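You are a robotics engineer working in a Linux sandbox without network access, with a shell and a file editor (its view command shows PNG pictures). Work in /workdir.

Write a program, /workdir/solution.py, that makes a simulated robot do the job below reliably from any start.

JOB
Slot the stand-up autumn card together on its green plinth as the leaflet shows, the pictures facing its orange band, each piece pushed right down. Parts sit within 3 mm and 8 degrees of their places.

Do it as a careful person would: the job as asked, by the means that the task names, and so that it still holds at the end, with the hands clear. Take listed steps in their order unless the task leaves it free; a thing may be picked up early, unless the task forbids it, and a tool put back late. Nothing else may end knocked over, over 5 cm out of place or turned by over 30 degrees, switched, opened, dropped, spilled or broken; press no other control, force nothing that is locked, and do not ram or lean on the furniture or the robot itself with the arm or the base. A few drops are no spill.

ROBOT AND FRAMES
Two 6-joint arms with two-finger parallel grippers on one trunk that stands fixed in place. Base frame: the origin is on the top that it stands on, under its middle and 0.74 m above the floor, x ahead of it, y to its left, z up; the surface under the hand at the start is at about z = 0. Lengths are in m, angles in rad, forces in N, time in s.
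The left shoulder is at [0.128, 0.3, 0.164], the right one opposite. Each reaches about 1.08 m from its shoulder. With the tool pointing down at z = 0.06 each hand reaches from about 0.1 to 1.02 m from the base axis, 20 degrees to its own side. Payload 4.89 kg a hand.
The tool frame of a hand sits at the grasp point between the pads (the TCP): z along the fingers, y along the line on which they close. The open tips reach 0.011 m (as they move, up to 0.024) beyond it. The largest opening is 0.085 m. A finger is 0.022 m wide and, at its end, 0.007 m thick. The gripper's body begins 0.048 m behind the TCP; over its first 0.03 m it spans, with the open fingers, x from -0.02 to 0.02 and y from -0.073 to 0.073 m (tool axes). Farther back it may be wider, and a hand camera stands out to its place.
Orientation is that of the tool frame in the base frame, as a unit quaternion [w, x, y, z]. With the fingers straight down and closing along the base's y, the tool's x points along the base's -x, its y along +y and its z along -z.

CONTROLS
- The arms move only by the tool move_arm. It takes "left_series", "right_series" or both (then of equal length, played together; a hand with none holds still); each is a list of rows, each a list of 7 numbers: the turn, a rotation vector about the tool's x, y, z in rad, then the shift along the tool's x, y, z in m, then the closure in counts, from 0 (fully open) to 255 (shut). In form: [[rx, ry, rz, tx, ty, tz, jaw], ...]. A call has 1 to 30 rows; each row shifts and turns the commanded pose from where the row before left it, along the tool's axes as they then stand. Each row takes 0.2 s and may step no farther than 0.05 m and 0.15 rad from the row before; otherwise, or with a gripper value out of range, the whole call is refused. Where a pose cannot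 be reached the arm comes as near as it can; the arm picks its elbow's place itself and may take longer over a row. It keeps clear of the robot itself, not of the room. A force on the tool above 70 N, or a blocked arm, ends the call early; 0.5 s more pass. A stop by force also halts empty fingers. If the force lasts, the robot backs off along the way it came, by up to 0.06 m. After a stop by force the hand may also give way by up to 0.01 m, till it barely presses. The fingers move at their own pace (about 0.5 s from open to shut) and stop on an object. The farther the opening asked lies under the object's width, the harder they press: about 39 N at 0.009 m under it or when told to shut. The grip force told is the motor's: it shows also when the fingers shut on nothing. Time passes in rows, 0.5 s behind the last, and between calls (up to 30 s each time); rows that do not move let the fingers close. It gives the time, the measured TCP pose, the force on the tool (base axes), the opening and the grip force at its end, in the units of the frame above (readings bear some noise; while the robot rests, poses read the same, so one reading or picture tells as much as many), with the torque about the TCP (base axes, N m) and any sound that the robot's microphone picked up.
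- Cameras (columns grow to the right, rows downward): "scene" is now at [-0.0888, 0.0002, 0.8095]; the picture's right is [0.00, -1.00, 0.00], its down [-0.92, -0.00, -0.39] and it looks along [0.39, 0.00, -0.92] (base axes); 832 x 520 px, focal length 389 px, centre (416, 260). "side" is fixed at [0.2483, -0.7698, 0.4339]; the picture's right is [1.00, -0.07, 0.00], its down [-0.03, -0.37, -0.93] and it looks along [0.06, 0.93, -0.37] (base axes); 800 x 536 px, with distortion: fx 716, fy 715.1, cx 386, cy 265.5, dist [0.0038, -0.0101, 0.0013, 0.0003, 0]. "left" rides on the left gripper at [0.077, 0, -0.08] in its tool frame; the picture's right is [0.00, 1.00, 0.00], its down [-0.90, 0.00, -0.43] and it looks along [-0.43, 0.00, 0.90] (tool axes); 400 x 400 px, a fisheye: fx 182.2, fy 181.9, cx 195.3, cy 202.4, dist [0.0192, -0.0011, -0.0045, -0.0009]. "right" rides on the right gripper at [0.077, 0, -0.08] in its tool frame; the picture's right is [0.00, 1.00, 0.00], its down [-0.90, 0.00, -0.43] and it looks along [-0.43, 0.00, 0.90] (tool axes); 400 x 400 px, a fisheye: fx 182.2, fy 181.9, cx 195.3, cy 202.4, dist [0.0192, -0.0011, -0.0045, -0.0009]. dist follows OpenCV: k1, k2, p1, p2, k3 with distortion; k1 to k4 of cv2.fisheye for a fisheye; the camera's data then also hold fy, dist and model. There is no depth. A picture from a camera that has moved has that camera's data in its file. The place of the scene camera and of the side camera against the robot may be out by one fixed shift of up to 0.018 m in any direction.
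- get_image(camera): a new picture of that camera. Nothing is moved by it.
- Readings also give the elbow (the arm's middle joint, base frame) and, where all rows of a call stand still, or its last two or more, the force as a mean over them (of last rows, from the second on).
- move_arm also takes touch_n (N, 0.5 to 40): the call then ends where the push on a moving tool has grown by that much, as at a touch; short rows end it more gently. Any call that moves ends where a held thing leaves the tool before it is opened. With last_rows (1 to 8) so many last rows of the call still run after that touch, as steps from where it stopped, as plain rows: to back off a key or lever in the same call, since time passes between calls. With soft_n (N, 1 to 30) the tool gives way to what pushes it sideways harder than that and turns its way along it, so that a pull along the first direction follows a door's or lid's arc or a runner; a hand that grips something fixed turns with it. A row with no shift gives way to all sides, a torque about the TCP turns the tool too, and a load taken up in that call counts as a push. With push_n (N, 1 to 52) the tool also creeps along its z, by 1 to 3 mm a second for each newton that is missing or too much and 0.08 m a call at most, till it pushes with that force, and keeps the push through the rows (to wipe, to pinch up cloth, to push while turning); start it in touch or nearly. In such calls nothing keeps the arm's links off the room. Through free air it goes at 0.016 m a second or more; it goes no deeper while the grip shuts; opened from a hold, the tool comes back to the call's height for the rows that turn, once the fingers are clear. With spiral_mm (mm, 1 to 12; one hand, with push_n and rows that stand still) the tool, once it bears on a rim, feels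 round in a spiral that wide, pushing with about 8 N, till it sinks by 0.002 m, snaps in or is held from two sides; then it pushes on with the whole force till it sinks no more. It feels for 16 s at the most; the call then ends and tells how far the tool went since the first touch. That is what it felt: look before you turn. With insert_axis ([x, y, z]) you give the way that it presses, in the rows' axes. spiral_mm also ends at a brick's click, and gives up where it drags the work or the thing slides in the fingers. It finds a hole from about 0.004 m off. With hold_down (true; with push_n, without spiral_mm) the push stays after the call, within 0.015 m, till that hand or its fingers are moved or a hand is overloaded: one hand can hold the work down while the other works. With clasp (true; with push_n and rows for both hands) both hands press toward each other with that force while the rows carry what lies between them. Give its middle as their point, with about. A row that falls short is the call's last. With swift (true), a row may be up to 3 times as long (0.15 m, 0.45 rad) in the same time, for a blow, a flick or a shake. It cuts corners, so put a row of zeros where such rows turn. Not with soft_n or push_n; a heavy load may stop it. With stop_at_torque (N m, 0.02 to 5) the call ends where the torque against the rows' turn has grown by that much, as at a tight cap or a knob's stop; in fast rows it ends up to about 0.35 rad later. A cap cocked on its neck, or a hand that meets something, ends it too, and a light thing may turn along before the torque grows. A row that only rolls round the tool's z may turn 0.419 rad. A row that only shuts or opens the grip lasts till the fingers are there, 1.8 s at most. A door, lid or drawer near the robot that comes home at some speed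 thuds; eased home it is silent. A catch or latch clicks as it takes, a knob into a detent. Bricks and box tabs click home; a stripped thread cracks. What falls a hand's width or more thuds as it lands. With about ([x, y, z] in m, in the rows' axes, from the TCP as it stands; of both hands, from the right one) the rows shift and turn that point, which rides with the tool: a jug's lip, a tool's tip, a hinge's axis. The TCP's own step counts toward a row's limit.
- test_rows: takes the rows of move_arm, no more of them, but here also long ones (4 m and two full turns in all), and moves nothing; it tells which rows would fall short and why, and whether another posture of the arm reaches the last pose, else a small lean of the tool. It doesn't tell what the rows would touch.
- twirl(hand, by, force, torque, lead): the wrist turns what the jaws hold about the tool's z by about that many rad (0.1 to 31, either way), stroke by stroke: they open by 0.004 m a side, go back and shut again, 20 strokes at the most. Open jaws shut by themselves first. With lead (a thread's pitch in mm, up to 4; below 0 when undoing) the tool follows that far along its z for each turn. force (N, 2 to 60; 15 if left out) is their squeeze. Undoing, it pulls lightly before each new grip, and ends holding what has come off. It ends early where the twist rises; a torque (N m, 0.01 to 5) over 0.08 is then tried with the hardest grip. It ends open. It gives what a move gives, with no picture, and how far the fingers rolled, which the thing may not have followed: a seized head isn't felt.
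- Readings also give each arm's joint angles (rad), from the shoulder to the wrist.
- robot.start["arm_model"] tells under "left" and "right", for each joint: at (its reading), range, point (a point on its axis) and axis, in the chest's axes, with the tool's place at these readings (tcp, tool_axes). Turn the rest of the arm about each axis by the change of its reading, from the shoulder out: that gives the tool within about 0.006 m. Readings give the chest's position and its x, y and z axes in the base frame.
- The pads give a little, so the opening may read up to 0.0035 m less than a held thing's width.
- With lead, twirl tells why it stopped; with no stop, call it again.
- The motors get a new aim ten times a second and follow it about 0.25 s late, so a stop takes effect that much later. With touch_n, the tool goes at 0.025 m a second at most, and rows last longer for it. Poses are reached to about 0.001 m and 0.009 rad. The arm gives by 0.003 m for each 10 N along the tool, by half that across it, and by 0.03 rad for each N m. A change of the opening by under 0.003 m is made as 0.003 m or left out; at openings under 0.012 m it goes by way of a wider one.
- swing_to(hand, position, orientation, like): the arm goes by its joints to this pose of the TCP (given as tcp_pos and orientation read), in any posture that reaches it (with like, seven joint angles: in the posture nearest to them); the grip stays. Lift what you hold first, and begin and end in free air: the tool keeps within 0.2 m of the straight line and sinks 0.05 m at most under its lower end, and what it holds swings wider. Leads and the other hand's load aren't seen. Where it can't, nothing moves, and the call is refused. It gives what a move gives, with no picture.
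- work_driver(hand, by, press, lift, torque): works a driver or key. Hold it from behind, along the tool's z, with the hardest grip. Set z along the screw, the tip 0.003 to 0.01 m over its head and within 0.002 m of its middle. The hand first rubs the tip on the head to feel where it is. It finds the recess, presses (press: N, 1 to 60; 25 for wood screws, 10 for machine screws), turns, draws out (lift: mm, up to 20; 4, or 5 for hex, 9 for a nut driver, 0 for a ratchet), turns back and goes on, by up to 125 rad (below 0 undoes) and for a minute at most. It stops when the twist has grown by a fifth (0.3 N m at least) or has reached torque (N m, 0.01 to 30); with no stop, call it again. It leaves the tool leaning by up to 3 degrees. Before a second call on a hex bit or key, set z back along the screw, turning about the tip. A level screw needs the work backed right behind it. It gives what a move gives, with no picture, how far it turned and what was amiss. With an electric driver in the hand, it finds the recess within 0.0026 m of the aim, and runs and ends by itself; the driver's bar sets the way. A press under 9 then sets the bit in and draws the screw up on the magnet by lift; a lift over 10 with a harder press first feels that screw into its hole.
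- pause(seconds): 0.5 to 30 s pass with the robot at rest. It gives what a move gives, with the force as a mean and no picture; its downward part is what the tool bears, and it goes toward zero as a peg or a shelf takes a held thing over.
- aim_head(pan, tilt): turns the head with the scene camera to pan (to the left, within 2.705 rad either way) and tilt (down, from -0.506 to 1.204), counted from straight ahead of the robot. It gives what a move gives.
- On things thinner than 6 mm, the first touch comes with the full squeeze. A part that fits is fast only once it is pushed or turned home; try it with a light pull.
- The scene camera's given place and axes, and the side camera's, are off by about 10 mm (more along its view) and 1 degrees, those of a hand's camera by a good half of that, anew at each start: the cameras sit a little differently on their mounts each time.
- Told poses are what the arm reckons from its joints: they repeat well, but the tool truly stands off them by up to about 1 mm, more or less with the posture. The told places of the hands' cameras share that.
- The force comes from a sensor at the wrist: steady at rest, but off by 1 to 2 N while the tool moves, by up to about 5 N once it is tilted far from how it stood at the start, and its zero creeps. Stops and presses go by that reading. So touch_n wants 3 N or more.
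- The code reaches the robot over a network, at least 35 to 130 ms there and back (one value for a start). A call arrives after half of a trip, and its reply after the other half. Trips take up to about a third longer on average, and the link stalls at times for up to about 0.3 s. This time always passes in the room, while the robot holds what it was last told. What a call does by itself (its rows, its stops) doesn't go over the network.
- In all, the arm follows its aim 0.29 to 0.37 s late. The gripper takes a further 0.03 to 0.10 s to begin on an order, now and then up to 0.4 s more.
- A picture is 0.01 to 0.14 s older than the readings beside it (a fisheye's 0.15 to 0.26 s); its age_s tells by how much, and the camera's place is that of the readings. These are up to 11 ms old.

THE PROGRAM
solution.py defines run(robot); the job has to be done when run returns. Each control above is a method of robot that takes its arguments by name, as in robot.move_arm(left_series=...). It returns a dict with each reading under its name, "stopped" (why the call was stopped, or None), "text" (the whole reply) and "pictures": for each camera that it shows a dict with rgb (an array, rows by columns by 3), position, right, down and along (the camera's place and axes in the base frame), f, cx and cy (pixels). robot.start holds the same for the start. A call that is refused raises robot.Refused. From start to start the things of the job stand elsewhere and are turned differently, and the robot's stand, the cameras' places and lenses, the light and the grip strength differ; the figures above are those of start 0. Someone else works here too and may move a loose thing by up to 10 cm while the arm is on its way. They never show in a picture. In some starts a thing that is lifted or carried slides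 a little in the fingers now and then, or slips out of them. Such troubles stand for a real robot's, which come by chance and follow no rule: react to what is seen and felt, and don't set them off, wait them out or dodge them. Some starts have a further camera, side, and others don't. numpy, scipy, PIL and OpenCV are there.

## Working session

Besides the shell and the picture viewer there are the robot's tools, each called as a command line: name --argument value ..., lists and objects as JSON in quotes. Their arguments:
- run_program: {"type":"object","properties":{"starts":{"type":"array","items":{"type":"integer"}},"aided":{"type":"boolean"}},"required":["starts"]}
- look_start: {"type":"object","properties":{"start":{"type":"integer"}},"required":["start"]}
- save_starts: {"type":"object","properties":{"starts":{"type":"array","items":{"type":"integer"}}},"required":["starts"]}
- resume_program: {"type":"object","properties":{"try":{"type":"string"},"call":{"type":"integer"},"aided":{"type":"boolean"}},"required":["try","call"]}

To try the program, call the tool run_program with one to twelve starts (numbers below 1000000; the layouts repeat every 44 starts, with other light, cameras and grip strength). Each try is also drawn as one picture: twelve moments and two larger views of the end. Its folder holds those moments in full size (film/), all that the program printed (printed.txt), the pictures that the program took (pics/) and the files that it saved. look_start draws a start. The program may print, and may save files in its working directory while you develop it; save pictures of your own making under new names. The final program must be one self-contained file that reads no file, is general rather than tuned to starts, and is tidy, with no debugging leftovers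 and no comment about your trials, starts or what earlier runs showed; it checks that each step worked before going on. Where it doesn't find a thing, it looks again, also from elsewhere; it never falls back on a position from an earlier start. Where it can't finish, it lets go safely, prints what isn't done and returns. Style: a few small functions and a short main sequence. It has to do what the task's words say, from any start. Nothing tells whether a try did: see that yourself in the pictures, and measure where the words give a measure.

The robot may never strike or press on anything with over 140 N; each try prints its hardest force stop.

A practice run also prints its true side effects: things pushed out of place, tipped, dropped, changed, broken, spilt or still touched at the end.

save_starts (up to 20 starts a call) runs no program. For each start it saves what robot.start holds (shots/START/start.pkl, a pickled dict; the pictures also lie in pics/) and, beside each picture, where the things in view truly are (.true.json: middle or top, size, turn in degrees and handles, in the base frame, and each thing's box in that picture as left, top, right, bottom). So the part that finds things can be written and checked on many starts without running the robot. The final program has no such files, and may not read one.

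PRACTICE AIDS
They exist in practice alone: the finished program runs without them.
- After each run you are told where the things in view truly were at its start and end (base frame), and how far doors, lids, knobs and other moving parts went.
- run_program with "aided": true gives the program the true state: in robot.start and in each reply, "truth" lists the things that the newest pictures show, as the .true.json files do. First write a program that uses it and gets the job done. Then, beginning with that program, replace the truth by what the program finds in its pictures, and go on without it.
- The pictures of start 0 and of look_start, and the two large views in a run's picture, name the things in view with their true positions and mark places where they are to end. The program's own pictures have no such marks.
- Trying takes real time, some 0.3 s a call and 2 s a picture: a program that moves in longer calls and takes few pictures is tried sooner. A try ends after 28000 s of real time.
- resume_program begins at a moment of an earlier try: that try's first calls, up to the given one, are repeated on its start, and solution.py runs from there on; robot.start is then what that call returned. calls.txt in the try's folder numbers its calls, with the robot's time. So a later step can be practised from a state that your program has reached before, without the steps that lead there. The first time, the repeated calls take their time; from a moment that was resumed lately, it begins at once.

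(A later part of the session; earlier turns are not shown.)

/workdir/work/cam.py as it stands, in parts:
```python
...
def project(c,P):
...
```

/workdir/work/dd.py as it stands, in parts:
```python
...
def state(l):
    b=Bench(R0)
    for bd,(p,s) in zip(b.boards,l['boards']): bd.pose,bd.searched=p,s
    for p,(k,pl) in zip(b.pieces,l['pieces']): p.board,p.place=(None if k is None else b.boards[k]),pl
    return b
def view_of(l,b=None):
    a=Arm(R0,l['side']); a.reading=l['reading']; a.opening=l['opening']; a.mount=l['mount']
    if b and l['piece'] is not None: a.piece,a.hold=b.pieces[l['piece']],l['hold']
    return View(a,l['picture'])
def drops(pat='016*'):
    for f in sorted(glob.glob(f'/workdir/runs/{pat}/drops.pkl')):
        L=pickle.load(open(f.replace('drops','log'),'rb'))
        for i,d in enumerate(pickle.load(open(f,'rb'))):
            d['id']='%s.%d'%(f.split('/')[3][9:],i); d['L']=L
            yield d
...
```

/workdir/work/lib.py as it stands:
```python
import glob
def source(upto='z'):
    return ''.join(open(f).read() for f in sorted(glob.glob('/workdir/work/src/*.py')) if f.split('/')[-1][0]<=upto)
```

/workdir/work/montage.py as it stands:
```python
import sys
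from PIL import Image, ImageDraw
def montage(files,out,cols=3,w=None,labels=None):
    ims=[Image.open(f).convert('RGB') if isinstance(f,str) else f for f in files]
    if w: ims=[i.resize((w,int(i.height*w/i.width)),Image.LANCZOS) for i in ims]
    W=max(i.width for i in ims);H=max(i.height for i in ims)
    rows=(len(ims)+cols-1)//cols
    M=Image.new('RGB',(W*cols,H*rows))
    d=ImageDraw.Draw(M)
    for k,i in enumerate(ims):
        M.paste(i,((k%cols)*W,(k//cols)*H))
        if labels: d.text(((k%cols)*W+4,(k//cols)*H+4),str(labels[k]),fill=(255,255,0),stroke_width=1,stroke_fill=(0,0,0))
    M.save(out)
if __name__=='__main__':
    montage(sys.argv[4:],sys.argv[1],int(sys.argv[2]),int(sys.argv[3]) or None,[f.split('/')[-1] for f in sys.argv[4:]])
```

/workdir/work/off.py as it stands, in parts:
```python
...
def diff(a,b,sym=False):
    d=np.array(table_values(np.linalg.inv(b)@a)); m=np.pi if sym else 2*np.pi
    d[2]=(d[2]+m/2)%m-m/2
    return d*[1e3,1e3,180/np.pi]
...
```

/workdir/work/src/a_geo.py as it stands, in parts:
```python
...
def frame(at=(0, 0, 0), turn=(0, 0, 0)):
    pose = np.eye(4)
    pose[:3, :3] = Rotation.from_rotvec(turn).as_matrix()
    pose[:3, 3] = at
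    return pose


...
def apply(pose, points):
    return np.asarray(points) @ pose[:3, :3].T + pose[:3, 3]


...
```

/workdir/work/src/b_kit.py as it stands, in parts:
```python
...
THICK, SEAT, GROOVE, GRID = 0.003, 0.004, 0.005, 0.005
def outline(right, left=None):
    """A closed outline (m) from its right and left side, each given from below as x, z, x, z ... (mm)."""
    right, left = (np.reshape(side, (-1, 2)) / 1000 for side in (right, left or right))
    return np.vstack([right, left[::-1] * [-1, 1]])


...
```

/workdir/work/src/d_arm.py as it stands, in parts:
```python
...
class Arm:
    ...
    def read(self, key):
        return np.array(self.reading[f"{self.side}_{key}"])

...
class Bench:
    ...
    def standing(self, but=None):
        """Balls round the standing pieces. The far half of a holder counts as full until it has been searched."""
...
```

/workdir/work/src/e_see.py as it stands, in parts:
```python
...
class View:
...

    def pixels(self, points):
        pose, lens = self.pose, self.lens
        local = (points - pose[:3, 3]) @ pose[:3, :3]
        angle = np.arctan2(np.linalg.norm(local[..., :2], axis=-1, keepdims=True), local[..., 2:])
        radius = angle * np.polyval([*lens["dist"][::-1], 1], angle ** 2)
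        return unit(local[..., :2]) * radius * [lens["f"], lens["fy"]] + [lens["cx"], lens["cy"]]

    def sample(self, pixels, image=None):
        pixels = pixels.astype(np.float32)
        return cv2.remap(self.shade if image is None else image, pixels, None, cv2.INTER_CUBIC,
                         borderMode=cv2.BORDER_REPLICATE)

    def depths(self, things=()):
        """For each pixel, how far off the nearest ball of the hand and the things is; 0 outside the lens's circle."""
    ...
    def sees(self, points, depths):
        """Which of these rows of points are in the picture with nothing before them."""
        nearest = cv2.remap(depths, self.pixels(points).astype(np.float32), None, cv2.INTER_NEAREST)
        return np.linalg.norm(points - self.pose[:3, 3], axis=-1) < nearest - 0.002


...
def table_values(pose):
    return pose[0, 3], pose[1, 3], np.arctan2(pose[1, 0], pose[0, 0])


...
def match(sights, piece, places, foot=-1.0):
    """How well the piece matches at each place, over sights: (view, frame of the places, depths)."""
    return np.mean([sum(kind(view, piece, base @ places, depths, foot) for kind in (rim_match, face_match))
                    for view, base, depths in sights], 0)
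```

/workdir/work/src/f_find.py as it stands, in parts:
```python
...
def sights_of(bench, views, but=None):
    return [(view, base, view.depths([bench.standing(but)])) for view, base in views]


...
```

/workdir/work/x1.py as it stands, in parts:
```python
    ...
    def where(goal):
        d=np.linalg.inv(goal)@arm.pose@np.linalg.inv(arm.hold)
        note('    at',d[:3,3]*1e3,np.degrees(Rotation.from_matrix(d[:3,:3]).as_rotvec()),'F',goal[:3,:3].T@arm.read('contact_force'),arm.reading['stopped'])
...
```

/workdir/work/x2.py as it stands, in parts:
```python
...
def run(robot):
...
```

View /tmp/m.png

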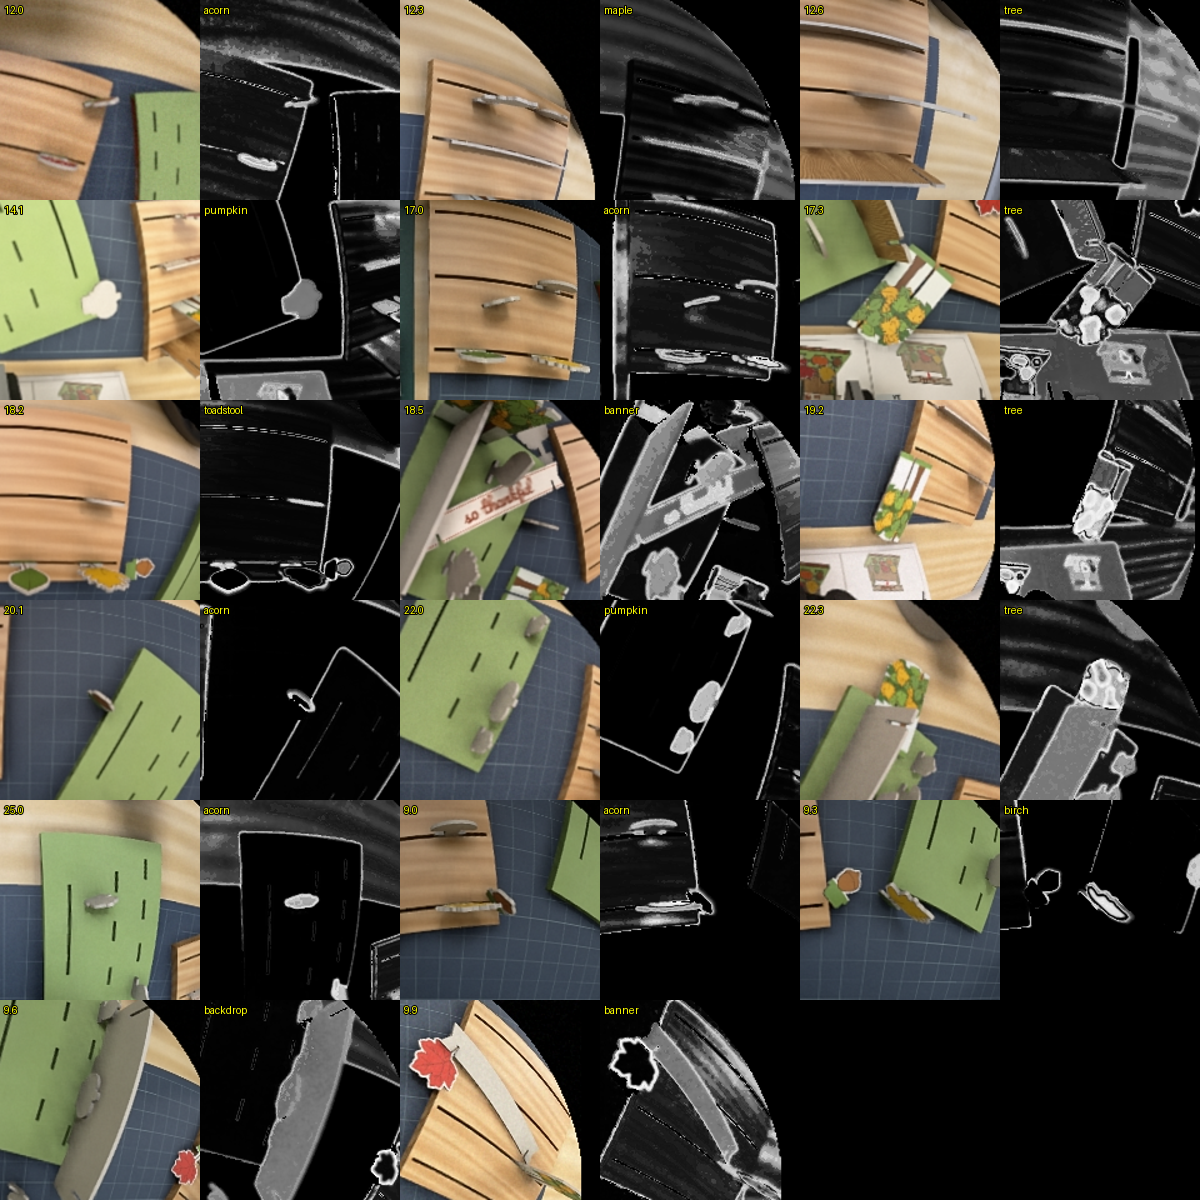

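```bash
cd /workdir/work; cat > loose1.py <<'E'
VOXEL = 0.002
RANDOM = np.random.default_rng(0)

def frames(at, turns):
    poses = np.tile(np.eye(4), (len(at), 1, 1))
    poses[:, :3, :3], poses[:, :3, 3] = turns.as_matrix(), at
    return poses

def spread_out(poses, points):
    return points @ np.swapaxes(poses[:, :3, :3], 1, 2) + poses[:, None, :3, 3]

def ground(bench, points):
    """The height of the table or the board under each point."""
    return np.max([board.top * np.all(np.abs(apply(np.linalg.inv(board.pose), points)[..., :2]) < board.size / 2, -1)
                   for board in bench.boards], 0)

def hints(view, piece):
    """For each pixel, how likely it lies on the piece's face, going by its colour, and how likely on its rim."""
    tint = -np.diff(cv2.GaussianBlur(view.shade, (0, 0), 0.7))
    bins = tuple(np.clip(np.round(tint / 0.025 + 30), 0, 99).astype(int).transpose(2, 0, 1))
    counts = np.zeros((100, 100))
    np.add.at(counts, bins, view.depths() > 1)
    common = cv2.GaussianBlur(counts / counts.sum(), (0, 0), 1)[bins] / 0.025 ** 2
    own = sum(np.exp(-0.5 * np.sum((tint - mean) ** 2, -1) / width ** 2) / (4 * np.pi * width ** 2)
              for mean, width in ((piece.tints[0], 0.18), ((0.07, 0.1), 0.07))) * (view.shade[..., 1] > 4.3)
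    face = own / (own + common + 0.05)
    edge = np.tanh(np.linalg.norm(np.concatenate(view.slopes, -1), axis=-1) / 0.15)
    return np.dstack([face, cv2.GaussianBlur(edge * cv2.dilate(face, np.ones((3, 3))), (0, 0), 0.7)]).astype(np.float32)

def hull(bench, piece, views, corner, shape):
    points = (corner + VOXEL * np.moveaxis(np.indices(shape), 0, -1)).reshape(shape[0], -1, 3)
    total, count = 2 * np.log(0.1) * 0.25, 0.5
    for view in views:
        seen = view.sees(points, view.depths([bench.standing()]))[..., None]
        total = total + seen * np.log(np.maximum(view.sample(view.pixels(points), hints(view, piece)), 0) + 0.1)
        count = count + seen
    return (np.exp(total / count) - 0.1).reshape(*shape, 2) * (points[..., 2] > ground(bench, points) - VOXEL).reshape(*shape, 1)

def climb(score, poses, centre, rounds):
    """Improves poses by random trials; each round (poses kept, trials for each, step) goes on with the best."""
    scores = score(poses)
    for keep, trials, step in rounds:
        poses = np.repeat(poses[np.argsort(-scores)[:keep]], trials, 0)
        moves = RANDOM.normal(size=(len(poses), 6)) * step * (np.arange(len(poses)) % trials > 0)[:, None]
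        moves *= RANDOM.random(moves.shape) < 0.6
        poses = poses @ frame(centre[0]) @ frames(moves[:, :3], Rotation.from_rotvec(moves[:, 3:] / centre[1])) @ frame(-centre[0])
        scores = score(poses).reshape(-1, trials)
        poses, scores = poses[np.arange(len(scores)) * trials + scores.argmax(1)], scores.max(1)
    order = np.argsort(-scores)
    return poses[order], scores[order]

def few(points, count=60):
    return points[::max(1, len(points) // count)]

def centre_of(piece):
    c = piece.face.mean(0); d = piece.rim[:, :3] - c
    return c, np.sqrt([np.mean(d[:, 2] ** 2), np.mean(d[:, 0] ** 2 + d[:, 2] ** 2), np.mean(d[:, 0] ** 2)]) * 1.5

def guesses(bench, piece, views, near, N=100000):
    from scipy.ndimage import gaussian_filter
    reach = 0.15 + np.ptp(piece.outline, axis=0).max() / 2
    corner, shape = np.array([*near[:2] - reach, 0.0015]), (int(2 * reach / VOXEL),) * 2 + (68,)
    volume = hull(bench, piece, views, corner, shape)
    centre = centre_of(piece)
    def scorer(blur):
        smooth = gaussian_filter(volume, (blur, blur, blur, 0))
        smooth = np.pad(smooth[1:-1, 1:-1, :-1], ((1, 1), (1, 1), (0, 1), (0, 0))).reshape(-1, 2)
        def score(poses):
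            total = 0
            for k, points in enumerate((few(piece.face, 25), few(piece.rim[:, :3], 40))):
                cells = np.round((spread_out(poses, points) - corner) / VOXEL).astype(int)
                total = total + smooth[np.ravel_multi_index(tuple(cells.T), shape, mode="clip"), k].mean(0)
            return total
        return score
    weight = gaussian_filter(volume[..., 0], 2).max(2) ** 2
    cells = np.unravel_index(RANDOM.choice(weight.size, N, p=(weight / weight.sum()).ravel()), weight.shape)
    kind = RANDOM.random(N)
    tilt = np.where(kind < 0.3, 0, np.where(kind < 0.4, RANDOM.uniform(-1.5, 1.5, N), RANDOM.choice([-1.57, 1.57], N) + RANDOM.normal(0, 0.3, N)))
    spin = np.where(kind < 0.2, 0, RANDOM.uniform(0, 2 * np.pi, N))
    turns = Rotation.from_euler("yxz", np.c_[spin, tilt, RANDOM.uniform(0, 2 * np.pi, N)])
    poses = frames(corner + VOXEL * np.c_[cells[0], cells[1], np.zeros(N)], turns) @ frame(-centre[0])
    rim = spread_out(poses, few(piece.rim[:, :3], 20))
    poses[:, 2, 3] += (ground(bench, rim) - rim[..., 2]).max(1) + THICK / 2
    poses, s = climb(scorer(1.5), poses, centre, [(4000, 10, 0.005), (2000, 10, 0.004), (1500, 15, 0.003)])
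    poses, s = climb(scorer(0.5), poses, centre, [(1500, 15, 0.003), (1000, 20, 0.002), (1000, 20, 0.0015), (700, 20, 0.001)])
    return poses, s

def distinct(piece, poses, count, apart=0.005):
    marks = spread_out(poses, few(piece.rim[:, :3], 6)); keep = []
    for k in range(len(poses)):
        if not keep or np.linalg.norm(marks[keep] - marks[k], axis=2).mean(1).min() > apart: keep.append(k)
        if len(keep) == count: break
    return poses[keep]

def polish(bench, piece, views, poses, rounds):
    sights = sights_of(bench, [(view, np.eye(4)) for view in views])
    return climb(lambda poses: match(sights, piece, poses), poses, centre_of(piece), rounds)

def find_loose(bench, piece, views, near):
    poses, s = guesses(bench, piece, views, near)
    c = centre_of(piece)[0]
    poses = distinct(piece, poses, 60)
    flips = [frame(c) @ frame(turn=np.pi * axis) @ frame(-c) for axis in (0 * X, Z)]
    poses = np.concatenate([poses @ flip for flip in flips])
    return poses, polish(bench, piece, views, poses, [(60, 8, 0.0015), (30, 12, 0.0015), (15, 20, 0.001), (8, 25, 0.001), (4, 30, 0.0007), (2, 40, 0.0005), (2, 40, 0.0003)])
E
cat > t17.py <<'E'
from dd import *
exec(open(sys.argv[1]).read())
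part=int(sys.argv[2]); res={}
for d in list(drops())[part::2]:
    if sys.argv[3:] and d['id'] not in sys.argv[3:]: continue
    b=state(d['L'][d['second']-1]); V=[view_of(l) for l in d['L'][d['first']:d['second']]]; p=b.pieces[d['k']]; t0=time.time()
    seeds,(P,S)=find_loose(b,p,V,d['at'][:3,3]); c=np.insert((p.outline.min(0)+p.outline.max(0))/2,1,0); t=d['truth']
    e=np.linalg.norm(apply(P[0],c)-t['centre']); es=np.linalg.norm(spread_out(seeds,c[None])[:60,0]-t['centre'],axis=1)
    print(d['id'],p.name,'err %.1f'%(e*1e3),'tilt %d/%d'%(np.degrees(np.arccos(P[0][2,2])),t['tilt']),'dyaw %d'%((np.degrees(table_values(P[0])[2])-t['yaw']+180)%360-180),'score %.1f'%S[0],'seed',np.argmax(es<0.007) if (es<0.007).any() else None,'%.0fs'%(time.time()-t0),flush=True)
    res[d['id']]=P[0]
pickle.dump(res,open(f'/tmp/res{part}.pkl','wb'))
E
export OMP_NUM_THREADS=1 OPENBLAS_NUM_THREADS=1; (python t17.py loose1.py 0 > /tmp/o0 2>&1 &  python t17.py loose1.py 1 > /tmp/o1 2>&1; wait); sort -V /tmp/o0 /tmp/o1
```

```text
9.0 acorn err 1.9 tilt 1/0 dyaw 0 score 24.3 seed 10 7s
9.1 pumpkin err 1.9 tilt 2/0 dyaw 0 score 32.1 seed 1 10s
9.2 toadstool err 1.3 tilt 3/0 dyaw 0 score 35.0 seed 37 9s
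9.3 birch err 0.5 tilt 1/0 dyaw 0 score 55.0 seed 0 9s
9.4 maple err 1.3 tilt 101/100 dyaw 0 score 82.3 seed 0 10s
9.5 beech err 1.0 tilt 102/102 dyaw 0 score 76.9 seed 0 9s
9.6 backdrop err 0.1 tilt 8/9 dyaw 0 score 181.8 seed 0 19s
9.7 tree err 7.6 tilt 1/2 dyaw 2 score 80.7 seed 4 11s
9.8 tree err 1.4 tilt 91/90 dyaw -4 score 26.3 seed 1 12s
9.9 banner err 1.4 tilt 95/90 dyaw 0 score 153.9 seed 0 16s
12.0 acorn err 0.8 tilt 1/0 dyaw 0 score 23.5 seed 4 14s
12.1 pumpkin err 7.5 tilt 58/0 dyaw 1 score 29.4 seed None 14s
12.2 toadstool err 1.7 tilt 21/0 dyaw 2 score 20.6 seed 4 13s
12.3 maple err 0.7 tilt 0/0 dyaw 1 score 59.8 seed 29 13s
12.4 beech err 185.3 tilt 72/90 dyaw 84 score 11.9 seed None 13s
12.5 tree err 0.8 tilt 96/96 dyaw 0 score 113.8 seed 6 17s
12.6 tree err 2.6 tilt 0/0 dyaw 0 score 89.3 seed 20 19s
12.7 banner err 0.8 tilt 1/1 dyaw -179 score 129.8 seed 0 22s
14.0 acorn err 195.1 tilt 19/0 dyaw -68 score 15.7 seed None 12s
14.1 pumpkin err 1.2 tilt 90/90 dyaw 1 score 54.8 seed 0 13s
14.2 tree err 1.0 tilt 0/0 dyaw 0 score 88.5 seed 0 16s
14.3 banner err 1.2 tilt 0/0 dyaw 179 score 125.6 seed 0 17s
17.0 acorn err 211.6 tilt 94/0 dyaw -116 score 20.0 seed None 7s
17.1 birch err 1.3 tilt 90/90 dyaw 0 score 84.8 seed 0 10s
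17.2 maple err 0.6 tilt 112/112 dyaw 0 score 71.2 seed 0 11s
17.3 tree err 0.9 tilt 91/90 dyaw -1 score 94.8 seed 8 13s
18.0 acorn err 9.9 tilt 47/90 dyaw -164 score 17.4 seed 13 8s
18.1 pumpkin err 181.0 tilt 107/63 dyaw 47 score 14.4 seed None 9s
18.2 toadstool err 7.9 tilt 170/0 dyaw -178 score 28.3 seed None 8s
18.3 maple err 1.2 tilt 90/90 dyaw 0 score 94.8 seed 0 9s
18.4 tree err 13.8 tilt 110/90 dyaw 0 score 44.5 seed None 11s
18.5 banner err 2.5 tilt 85/90 dyaw 0 score 163.2 seed 0 13s
19.0 toadstool err 1.8 tilt 2/0 dyaw 0 score 34.5 seed 0 8s
19.1 maple err 1.7 tilt 76/78 dyaw 0 score 91.3 seed 0 10s
19.2 tree err 0.9 tilt 88/90 dyaw 0 score 123.9 seed 1 11s
19.3 tree err 161.3 tilt 90/108 dyaw 0 score 121.7 seed None 13s
20.0 acorn err 107.7 tilt 166/0 dyaw -57 score 16.2 seed None 7s
20.1 acorn err 1.2 tilt 2/0 dyaw 0 score 28.5 seed 27 9s
20.2 beech err 1.2 tilt 2/2 dyaw -1 score 44.2 seed 0 10s
20.3 banner err 0.5 tilt 1/0 dyaw 0 score 132.7 seed 2 14s
22.0 pumpkin err 0.8 tilt 2/0 dyaw 0 score 27.9 seed 0 10s
22.1 beech err 1.9 tilt 102/102 dyaw 0 score 72.0 seed 0 9s
22.2 tree err 28.5 tilt 50/82 dyaw -77 score 19.6 seed None 14s
22.3 tree err 1.3 tilt 100/101 dyaw 0 score 102.4 seed 0 14s
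22.4 banner err 290.6 tilt 94/0 dyaw -138 score 16.1 seed None 15s
23.0 acorn err 1.0 tilt 93/94 dyaw -14 score 37.2 seed 13 8s
25.0 acorn err 0.4 tilt 2/0 dyaw -1 score 23.5 seed 0 9s
25.1 tree err 15.2 tilt 132/88 dyaw 123 score 34.3 seed 2 12s
25.2 banner err 1.0 tilt 0/0 dyaw 0 score 142.4 seed 0 16s
```

```bash
cd /workdir/work; cat > t18.py <<'E'
from dd import *
exec(open(sys.argv[1]).read())
ims=[];lab=[]
for d in drops():
    if d['id'] not in sys.argv[2:]: continue
    b=state(d['L'][d['second']-1]); V=[view_of(l) for l in d['L'][d['first']:d['second']]]; p=b.pieces[d['k']]
    corner=np.array([*d['at'][:2,3]-0.2,0.0015]); vol=hull(b,p,V,corner,(200,200,68))
    m=vol.max(2); im=np.uint8(np.clip(np.dstack([m[...,0],m[...,1],m[...,1]])*330,0,255))[::-1,::-1].copy()
    im=cv2.resize(im,(300,300)); u=(200-(np.array(d['truth']['centre'])-corner)[:2]/VOXEL)*1.5
    cv2.circle(im,(int(u[1]),int(u[0])),25,(0,255,0),1); ims.append(Image.fromarray(im)); lab.append(d['id']+p.name)
montage(ims,'/tmp/m.png',4,None,lab)
E
python t18.py loose1.py 12.1 12.4 14.0 17.0 18.0 18.1 18.2 20.0 22.4 25.1 9.8 22.2
```

```text
(no output)
```

View /tmp/m.png

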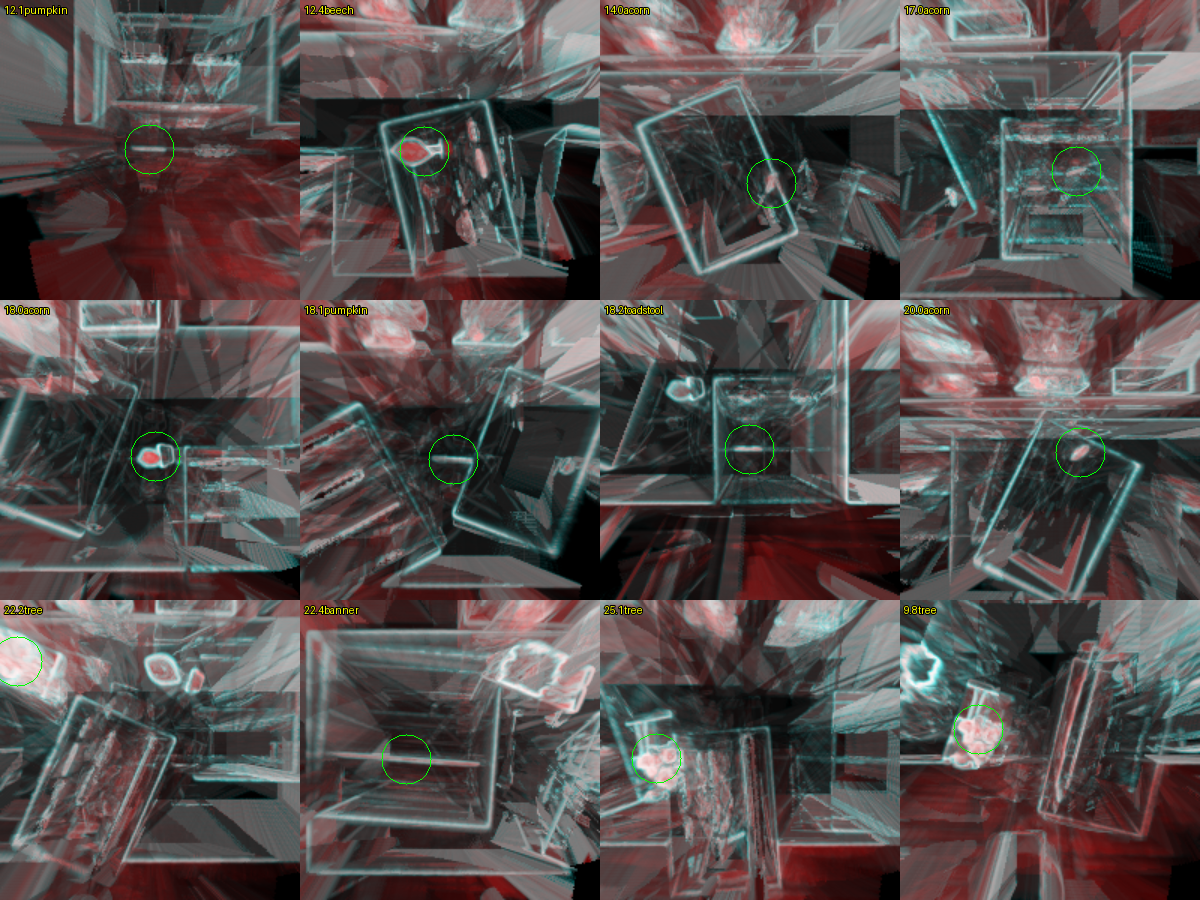

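```bash
cd /workdir/work; cat > loose2.py <<'E'
exec(open('/workdir/work/loose1.py').read())
def hints(view, piece):
    tint = -np.diff(cv2.GaussianBlur(view.shade, (0, 0), 0.7))
    bins = tuple(np.clip(np.round(tint / 0.025 + 30), 0, 99).astype(int).transpose(2, 0, 1))
    counts = np.zeros((100, 100))
    np.add.at(counts, bins, view.depths() > 1)
    common = cv2.GaussianBlur(counts / counts.sum(), (0, 0), 1)[bins] / 0.025 ** 2
    own = sum(np.exp(-0.5 * np.sum((tint - mean) ** 2, -1) / width ** 2) / (4 * np.pi * width ** 2)
              for mean, width in ((piece.tints[0], 0.18), ((0.07, 0.1), 0.07))) * (view.shade[..., 1] > 4.3)
    face = (own / (own + common + 0.05)).astype(np.float32)
    blue = view.shade[..., 2]
    ridge = np.tanh(cv2.morphologyEx(blue, cv2.MORPH_TOPHAT, np.ones((5, 5))) / 0.15)
    face = np.maximum(cv2.morphologyEx(face, cv2.MORPH_OPEN, np.ones((3, 3))), face * ridge)
    edge = np.tanh(np.linalg.norm(np.concatenate(view.slopes, -1), axis=-1) / 0.15)
    return np.dstack([face, cv2.GaussianBlur(edge * cv2.dilate(face, np.ones((5, 5))), (0, 0), 0.7)]).astype(np.float32)

def hull(bench, piece, views, corner, shape):
    points = (corner + VOXEL * np.moveaxis(np.indices(shape), 0, -1)).reshape(shape[0], -1, 3)
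    logs = [np.log(0.1 + np.where(view.sees(points, view.depths([bench.standing()]))[..., None],
            np.maximum(view.sample(view.pixels(points), hints(view, piece)), 0), 0.15)).astype(np.float32) for view in views]
    above = points[..., 2:] - ground(bench, points)[..., None]
    return np.concatenate([(np.exp(np.mean(logs, 0)) - 0.1) * (above > -VOXEL), above], -1).reshape(*shape, 3)

def best_of(poses, scores, centre, count):
    """The best poses, where those that crowd at one spot count for less."""
    order = np.argsort(-scores)
    cells = np.unique(np.round(spread_out(poses[order], centre[None])[:, 0, :2] / 0.02) @ [1, 1000], return_inverse=True)[1]
    by_cell = np.argsort(cells, kind="stable")
    rank = np.empty(len(order))
    rank[by_cell] = np.arange(len(order)) - np.searchsorted(cells[by_cell], cells[by_cell])
    return poses[order[np.argsort((rank + 1) * (np.arange(len(order)) - rank + 1) ** 0.5 )[:count]]]

def climb(score, poses, centre, rounds):
    scores = score(poses)
    for keep, trials, step in rounds:
        poses = np.repeat(best_of(poses, scores, centre[0], keep) if keep > 100 else poses[np.argsort(-scores)[:keep]], trials, 0)
        moves = RANDOM.normal(size=(len(poses), 6)) * step * (np.arange(len(poses)) % trials > 0)[:, None]
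        moves *= RANDOM.random(moves.shape) < 0.6
        poses = poses @ frame(centre[0]) @ frames(moves[:, :3], Rotation.from_rotvec(moves[:, 3:] / centre[1])) @ frame(-centre[0])
        scores = score(poses).reshape(-1, trials)
        poses, scores = poses[np.arange(len(scores)) * trials + scores.argmax(1)], scores.max(1)
    order = np.argsort(-scores)
    return poses[order], scores[order]

def guesses(bench, piece, views, near, N=200000):
    from scipy.ndimage import gaussian_filter
    reach = 0.15 + np.ptp(piece.outline, axis=0).max() / 2
    corner, shape = np.array([*near[:2] - reach, 0.0015]), (int(2 * reach / VOXEL),) * 2 + (68,)
    volume = hull(bench, piece, views, corner, shape)
    volume[max(0,int((bench.far_side + 0.08 - corner[0]) / VOXEL)):, ..., :2] = 0
    centre = centre_of(piece)
    def scorer(blur):
        smooth = gaussian_filter(volume, (blur, blur, blur, 0))
        smooth = np.pad(smooth[1:-1, 1:-1, :-1], ((1, 1), (1, 1), (0, 1), (0, 0))).reshape(-1, 3)
        def score(poses):
            face, rim = (smooth[np.ravel_multi_index(tuple(np.round((spread_out(poses, points) - corner) / VOXEL).astype(int).T), shape, mode="clip")]
                for points in (few(piece.face, 20), few(piece.rim[:, :3], 40)))
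            return face[..., 0].mean(0) * FW + rim[..., 1].mean(0) - 20 * np.maximum(rim[..., 2].min(0) - 0.004, 0)
        return score
    weight = gaussian_filter(volume[..., :25, 0], 2).max(2) ** 2
    cells = np.unravel_index(RANDOM.choice(weight.size, N, p=(weight / weight.sum()).ravel()), weight.shape)
    kind = RANDOM.random(N)
    tilt = np.where(kind < 0.3, 0, np.where(kind < 0.4, RANDOM.uniform(-1.5, 1.5, N), RANDOM.choice([-1.57, 1.57], N) + RANDOM.normal(0, 0.25, N)))
    spin = np.where(kind < 0.15, 0, RANDOM.uniform(0, 2 * np.pi, N))
    turns = Rotation.from_euler("yxz", np.c_[spin, tilt, RANDOM.uniform(0, 2 * np.pi, N)])
    poses = frames(corner + VOXEL * np.c_[cells[0], cells[1], np.zeros(N)], turns) @ frame(-centre[0])
    rim = spread_out(poses, few(piece.rim[:, :3], 20))
    poses[:, 2, 3] += (ground(bench, rim) - rim[..., 2]).max(1) + THICK / 2
    poses, s = climb(scorer(1.2), poses, centre, [(5000, 10, 0.004), (3000, 15, 0.003)])
    poses, s = climb(scorer(0.5), poses, centre, [(2000, 15, 0.003), (1500, 20, 0.002), (1500, 20, 0.0015), (1500, 20, 0.001)])
    return poses, s
FW=0.5
def find_loose(bench, piece, views, near):
    poses, s = guesses(bench, piece, views, near)
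    c = centre_of(piece)[0]
    poses = distinct(piece, best_of(poses, s, c, 1500), 150, 0.003)
    flips = [frame(c) @ frame(turn=np.pi * axis) @ frame(-c) for axis in (0 * X, Z)]
    poses = np.concatenate([poses @ flip for flip in flips])
    return poses, polish(bench, piece, views, poses, [(100, 8, 0.0015), (40, 12, 0.0015), (20, 20, 0.001), (8, 25, 0.001), (4, 30, 0.0007), (2, 40, 0.0005), (2, 40, 0.0003)])
E
sed -i 's/\[:60,0\]/[:len(seeds)\/\/2,0]/' t17.py
export OMP_NUM_THREADS=1 OPENBLAS_NUM_THREADS=1; (python t17.py loose2.py 0 > /tmp/o0 2>&1 &  python t17.py loose2.py 1 > /tmp/o1 2>&1; wait); sort -V /tmp/o0 /tmp/o1 | awk '{printf "%s %s e%s %s y%s s%s #%s %s%s", $1,$2,$4,$6,$8,$10,$12,$13, (NR%2?" | ":"\n")}'
```

```text
Still running in the background as job /tmp/bash_jobs.1000/f6f57ee8ddd2 (pid 4493).
```

```bash
cat /tmp/bash_jobs.1000/f6f57ee8ddd2/stdout
```

```text
9.0 acorn e1.5 2/0 y0 s23.6 #0 23s | 9.1 pumpkin e5.3 143/0 y179 s26.8 #0 24s
9.2 toadstool e1.7 11/0 y-1 s33.2 #None 30s | 9.3 birch e0.6 0/0 y0 s54.5 #0 27s
9.4 maple e1.0 101/100 y0 s80.9 #0 19s | 9.5 beech e1.1 102/102 y0 s77.4 #0 19s
9.6 backdrop e0.4 8/9 y0 s183.5 #0 26s | 9.7 tree e7.5 1/2 y1 s81.5 #None 17s
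9.8 tree e277.1 4/90 y17 s38.4 #7 20s | 9.9 banner e1.2 95/90 y0 s154.0 #0 22s
12.0 acorn e0.8 1/0 y0 s23.6 #0 15s | 12.1 pumpkin e1.5 6/0 y0 s34.9 #2 14s
12.2 toadstool e195.0 36/0 y70 s25.2 #None 15s | 12.3 maple e0.5 1/0 y1 s59.7 #0 14s
12.4 beech e1.4 87/90 y1 s43.1 #0 17s | 12.5 tree e6.1 101/96 y2 s86.6 #0 25s
12.6 tree e7.4 1/0 y0 s81.4 #None 28s | 12.7 banner e0.5 1/1 y0 s130.9 #0 33s
14.0 acorn e1.0 0/0 y1 s27.1 #6 24s | 14.1 pumpkin e1.1 90/90 y1 s54.6 #0 30s
14.2 tree e1.4 0/0 y0 s88.1 #0 39s | 14.3 banner e1.2 1/0 y179 s124.1 #0 39s
17.0 acorn e1.4 1/0 y2 s31.5 #0 24s | 17.1 birch e0.8 88/90 y0 s84.1 #0 28s
17.2 maple e0.9 109/112 y-1 s69.6 #0 27s | 17.3 tree e5.3 96/90 y-2 s82.7 #1 33s
18.0 acorn e150.1 110/90 y32 s19.5 #5 25s | 18.1 pumpkin e2.3 54/63 y-1 s43.5 #13 26s
18.2 toadstool e7.4 56/0 y-1 s33.4 #None 31s | 18.3 maple e1.5 89/90 y0 s94.9 #1 28s
18.4 tree e2.3 86/90 y0 s120.1 #54 32s | 18.5 banner e3.1 86/90 y0 s164.0 #0 45s
19.0 toadstool e1.2 0/0 y1 s35.3 #0 28s | 19.1 maple e1.9 76/78 y0 s91.4 #0 28s
19.2 tree e1.7 89/90 y0 s122.9 #0 38s | 19.3 tree e166.5 94/108 y0 s113.5 #11 38s
20.0 acorn e2.8 6/0 y-2 s20.5 #4 28s | 20.1 acorn e0.9 1/0 y-2 s28.8 #0 24s
20.2 beech e0.7 2/2 y0 s44.0 #0 27s | 20.3 banner e0.5 1/0 y179 s133.0 #0 33s
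22.0 pumpkin e3.9 55/0 y1 s22.4 #0 27s | 22.1 beech e1.6 101/102 y0 s72.8 #0 25s
22.2 tree e237.4 82/82 y-173 s46.6 #None 33s | 22.3 tree e1.2 99/101 y0 s98.6 #0 37s
22.4 banner e15.6 4/0 y0 s113.8 #None 41s | 23.0 acorn e1.7 94/94 y-11 s37.4 #0 25s
25.0 acorn e0.8 1/0 y0 s24.0 #0 25s | 25.1 tree e186.3 44/88 y155 s56.9 #6 33s
25.2 banner e1.5 1/0 y0 s142.2 #0 37s | 
```

```bash
cd /workdir/work; python - <<'E'
import re
s=open('src/e_see.py').read()
old=s[s.index("    def pixels(self, points):"):s.index("    def sample(")]
new='''    def project(self, points):
        """The pixels of these points, and how far off they are."""
        pose, lens = self.pose.astype(np.float32), self.lens
        x, y, z = np.moveaxis(np.asarray(points, np.float32) @ pose[:3, :3] - pose[:3, 3] @ pose[:3, :3], -1, 0)
        aside = np.sqrt(x * x + y * y) + 1e-9
        angle = np.arctan2(aside, z)
        scale = angle / aside * np.polyval(np.float32([*lens["dist"][::-1], 1]), angle * angle)
        return np.stack([x * scale * lens["f"] + lens["cx"], y * scale * lens["fy"] + lens["cy"]], -1), np.hypot(aside, z)

    def pixels(self, points):
        return self.project(points)[0]

'''
print(old)
E
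cat > /tmp/p.py <<'E'
import sys; sys.path.insert(0,'/workdir/work')
from dd import *
import cProfile
exec(open('/workdir/work/loose2.py').read())
d=next(drops()); b=state(d['L'][d['first']]); V=[view_of(l) for l in d['L'][d['first']:d['second']]]
cProfile.run('find_loose(b,b.pieces[d["k"]],V,d["at"][:3,3])','/tmp/prof')
import pstats; pstats.Stats('/tmp/prof').sort_stats('tottime').print_stats(14)
E
python /tmp/p.py | tail -22 | cut -c1-150
```

```text
    def pixels(self, points):
        pose, lens = self.pose, self.lens
        local = (points - pose[:3, 3]) @ pose[:3, :3]
        angle = np.arctan2(np.linalg.norm(local[..., :2], axis=-1, keepdims=True), local[..., 2:])
        radius = angle * np.polyval([*lens["dist"][::-1], 1], angle ** 2)
        return unit(local[..., :2]) * radius * [lens["f"], lens["fy"]] + [lens["cx"], lens["cy"]]


         68588 function calls (68580 primitive calls) in 15.021 seconds

   Ordered by: internal time
   List reduced from 271 to 14 due to restriction <14>

   ncalls  tottime  percall  cumtime  percall filename:lineno(function)
       24    4.370    0.182    5.978    0.249 <string>:56(<genexpr>)
     1953    1.922    0.001    1.922    0.001 {method 'reduce' of 'numpy.ufunc' objects}
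       25    1.410    0.056    1.410    0.056 <string>:9(spread_out)
      265    1.241    0.005    3.961    0.015 <string>:486(pixels)
      106    0.927    0.009    0.927    0.009 <string>:38(apply)
        1    0.450    0.450   14.046   14.046 <string>:45(guesses)
        2    0.425    0.213    1.774    0.887 <string>:12(ground)
      345    0.379    0.001    1.398    0.004 <string>:60(unit)
        9    0.333    0.037    0.333    0.037 {built-in method scipy.ndimage._nd_image.correlate1d}
     5259    0.305    0.000    0.305    0.000 {method 'astype' of 'numpy.ndarray' objects}
      330    0.304    0.001    0.304    0.001 {remap}
        1    0.303    0.303    5.199    5.199 <string>:17(hull)
```

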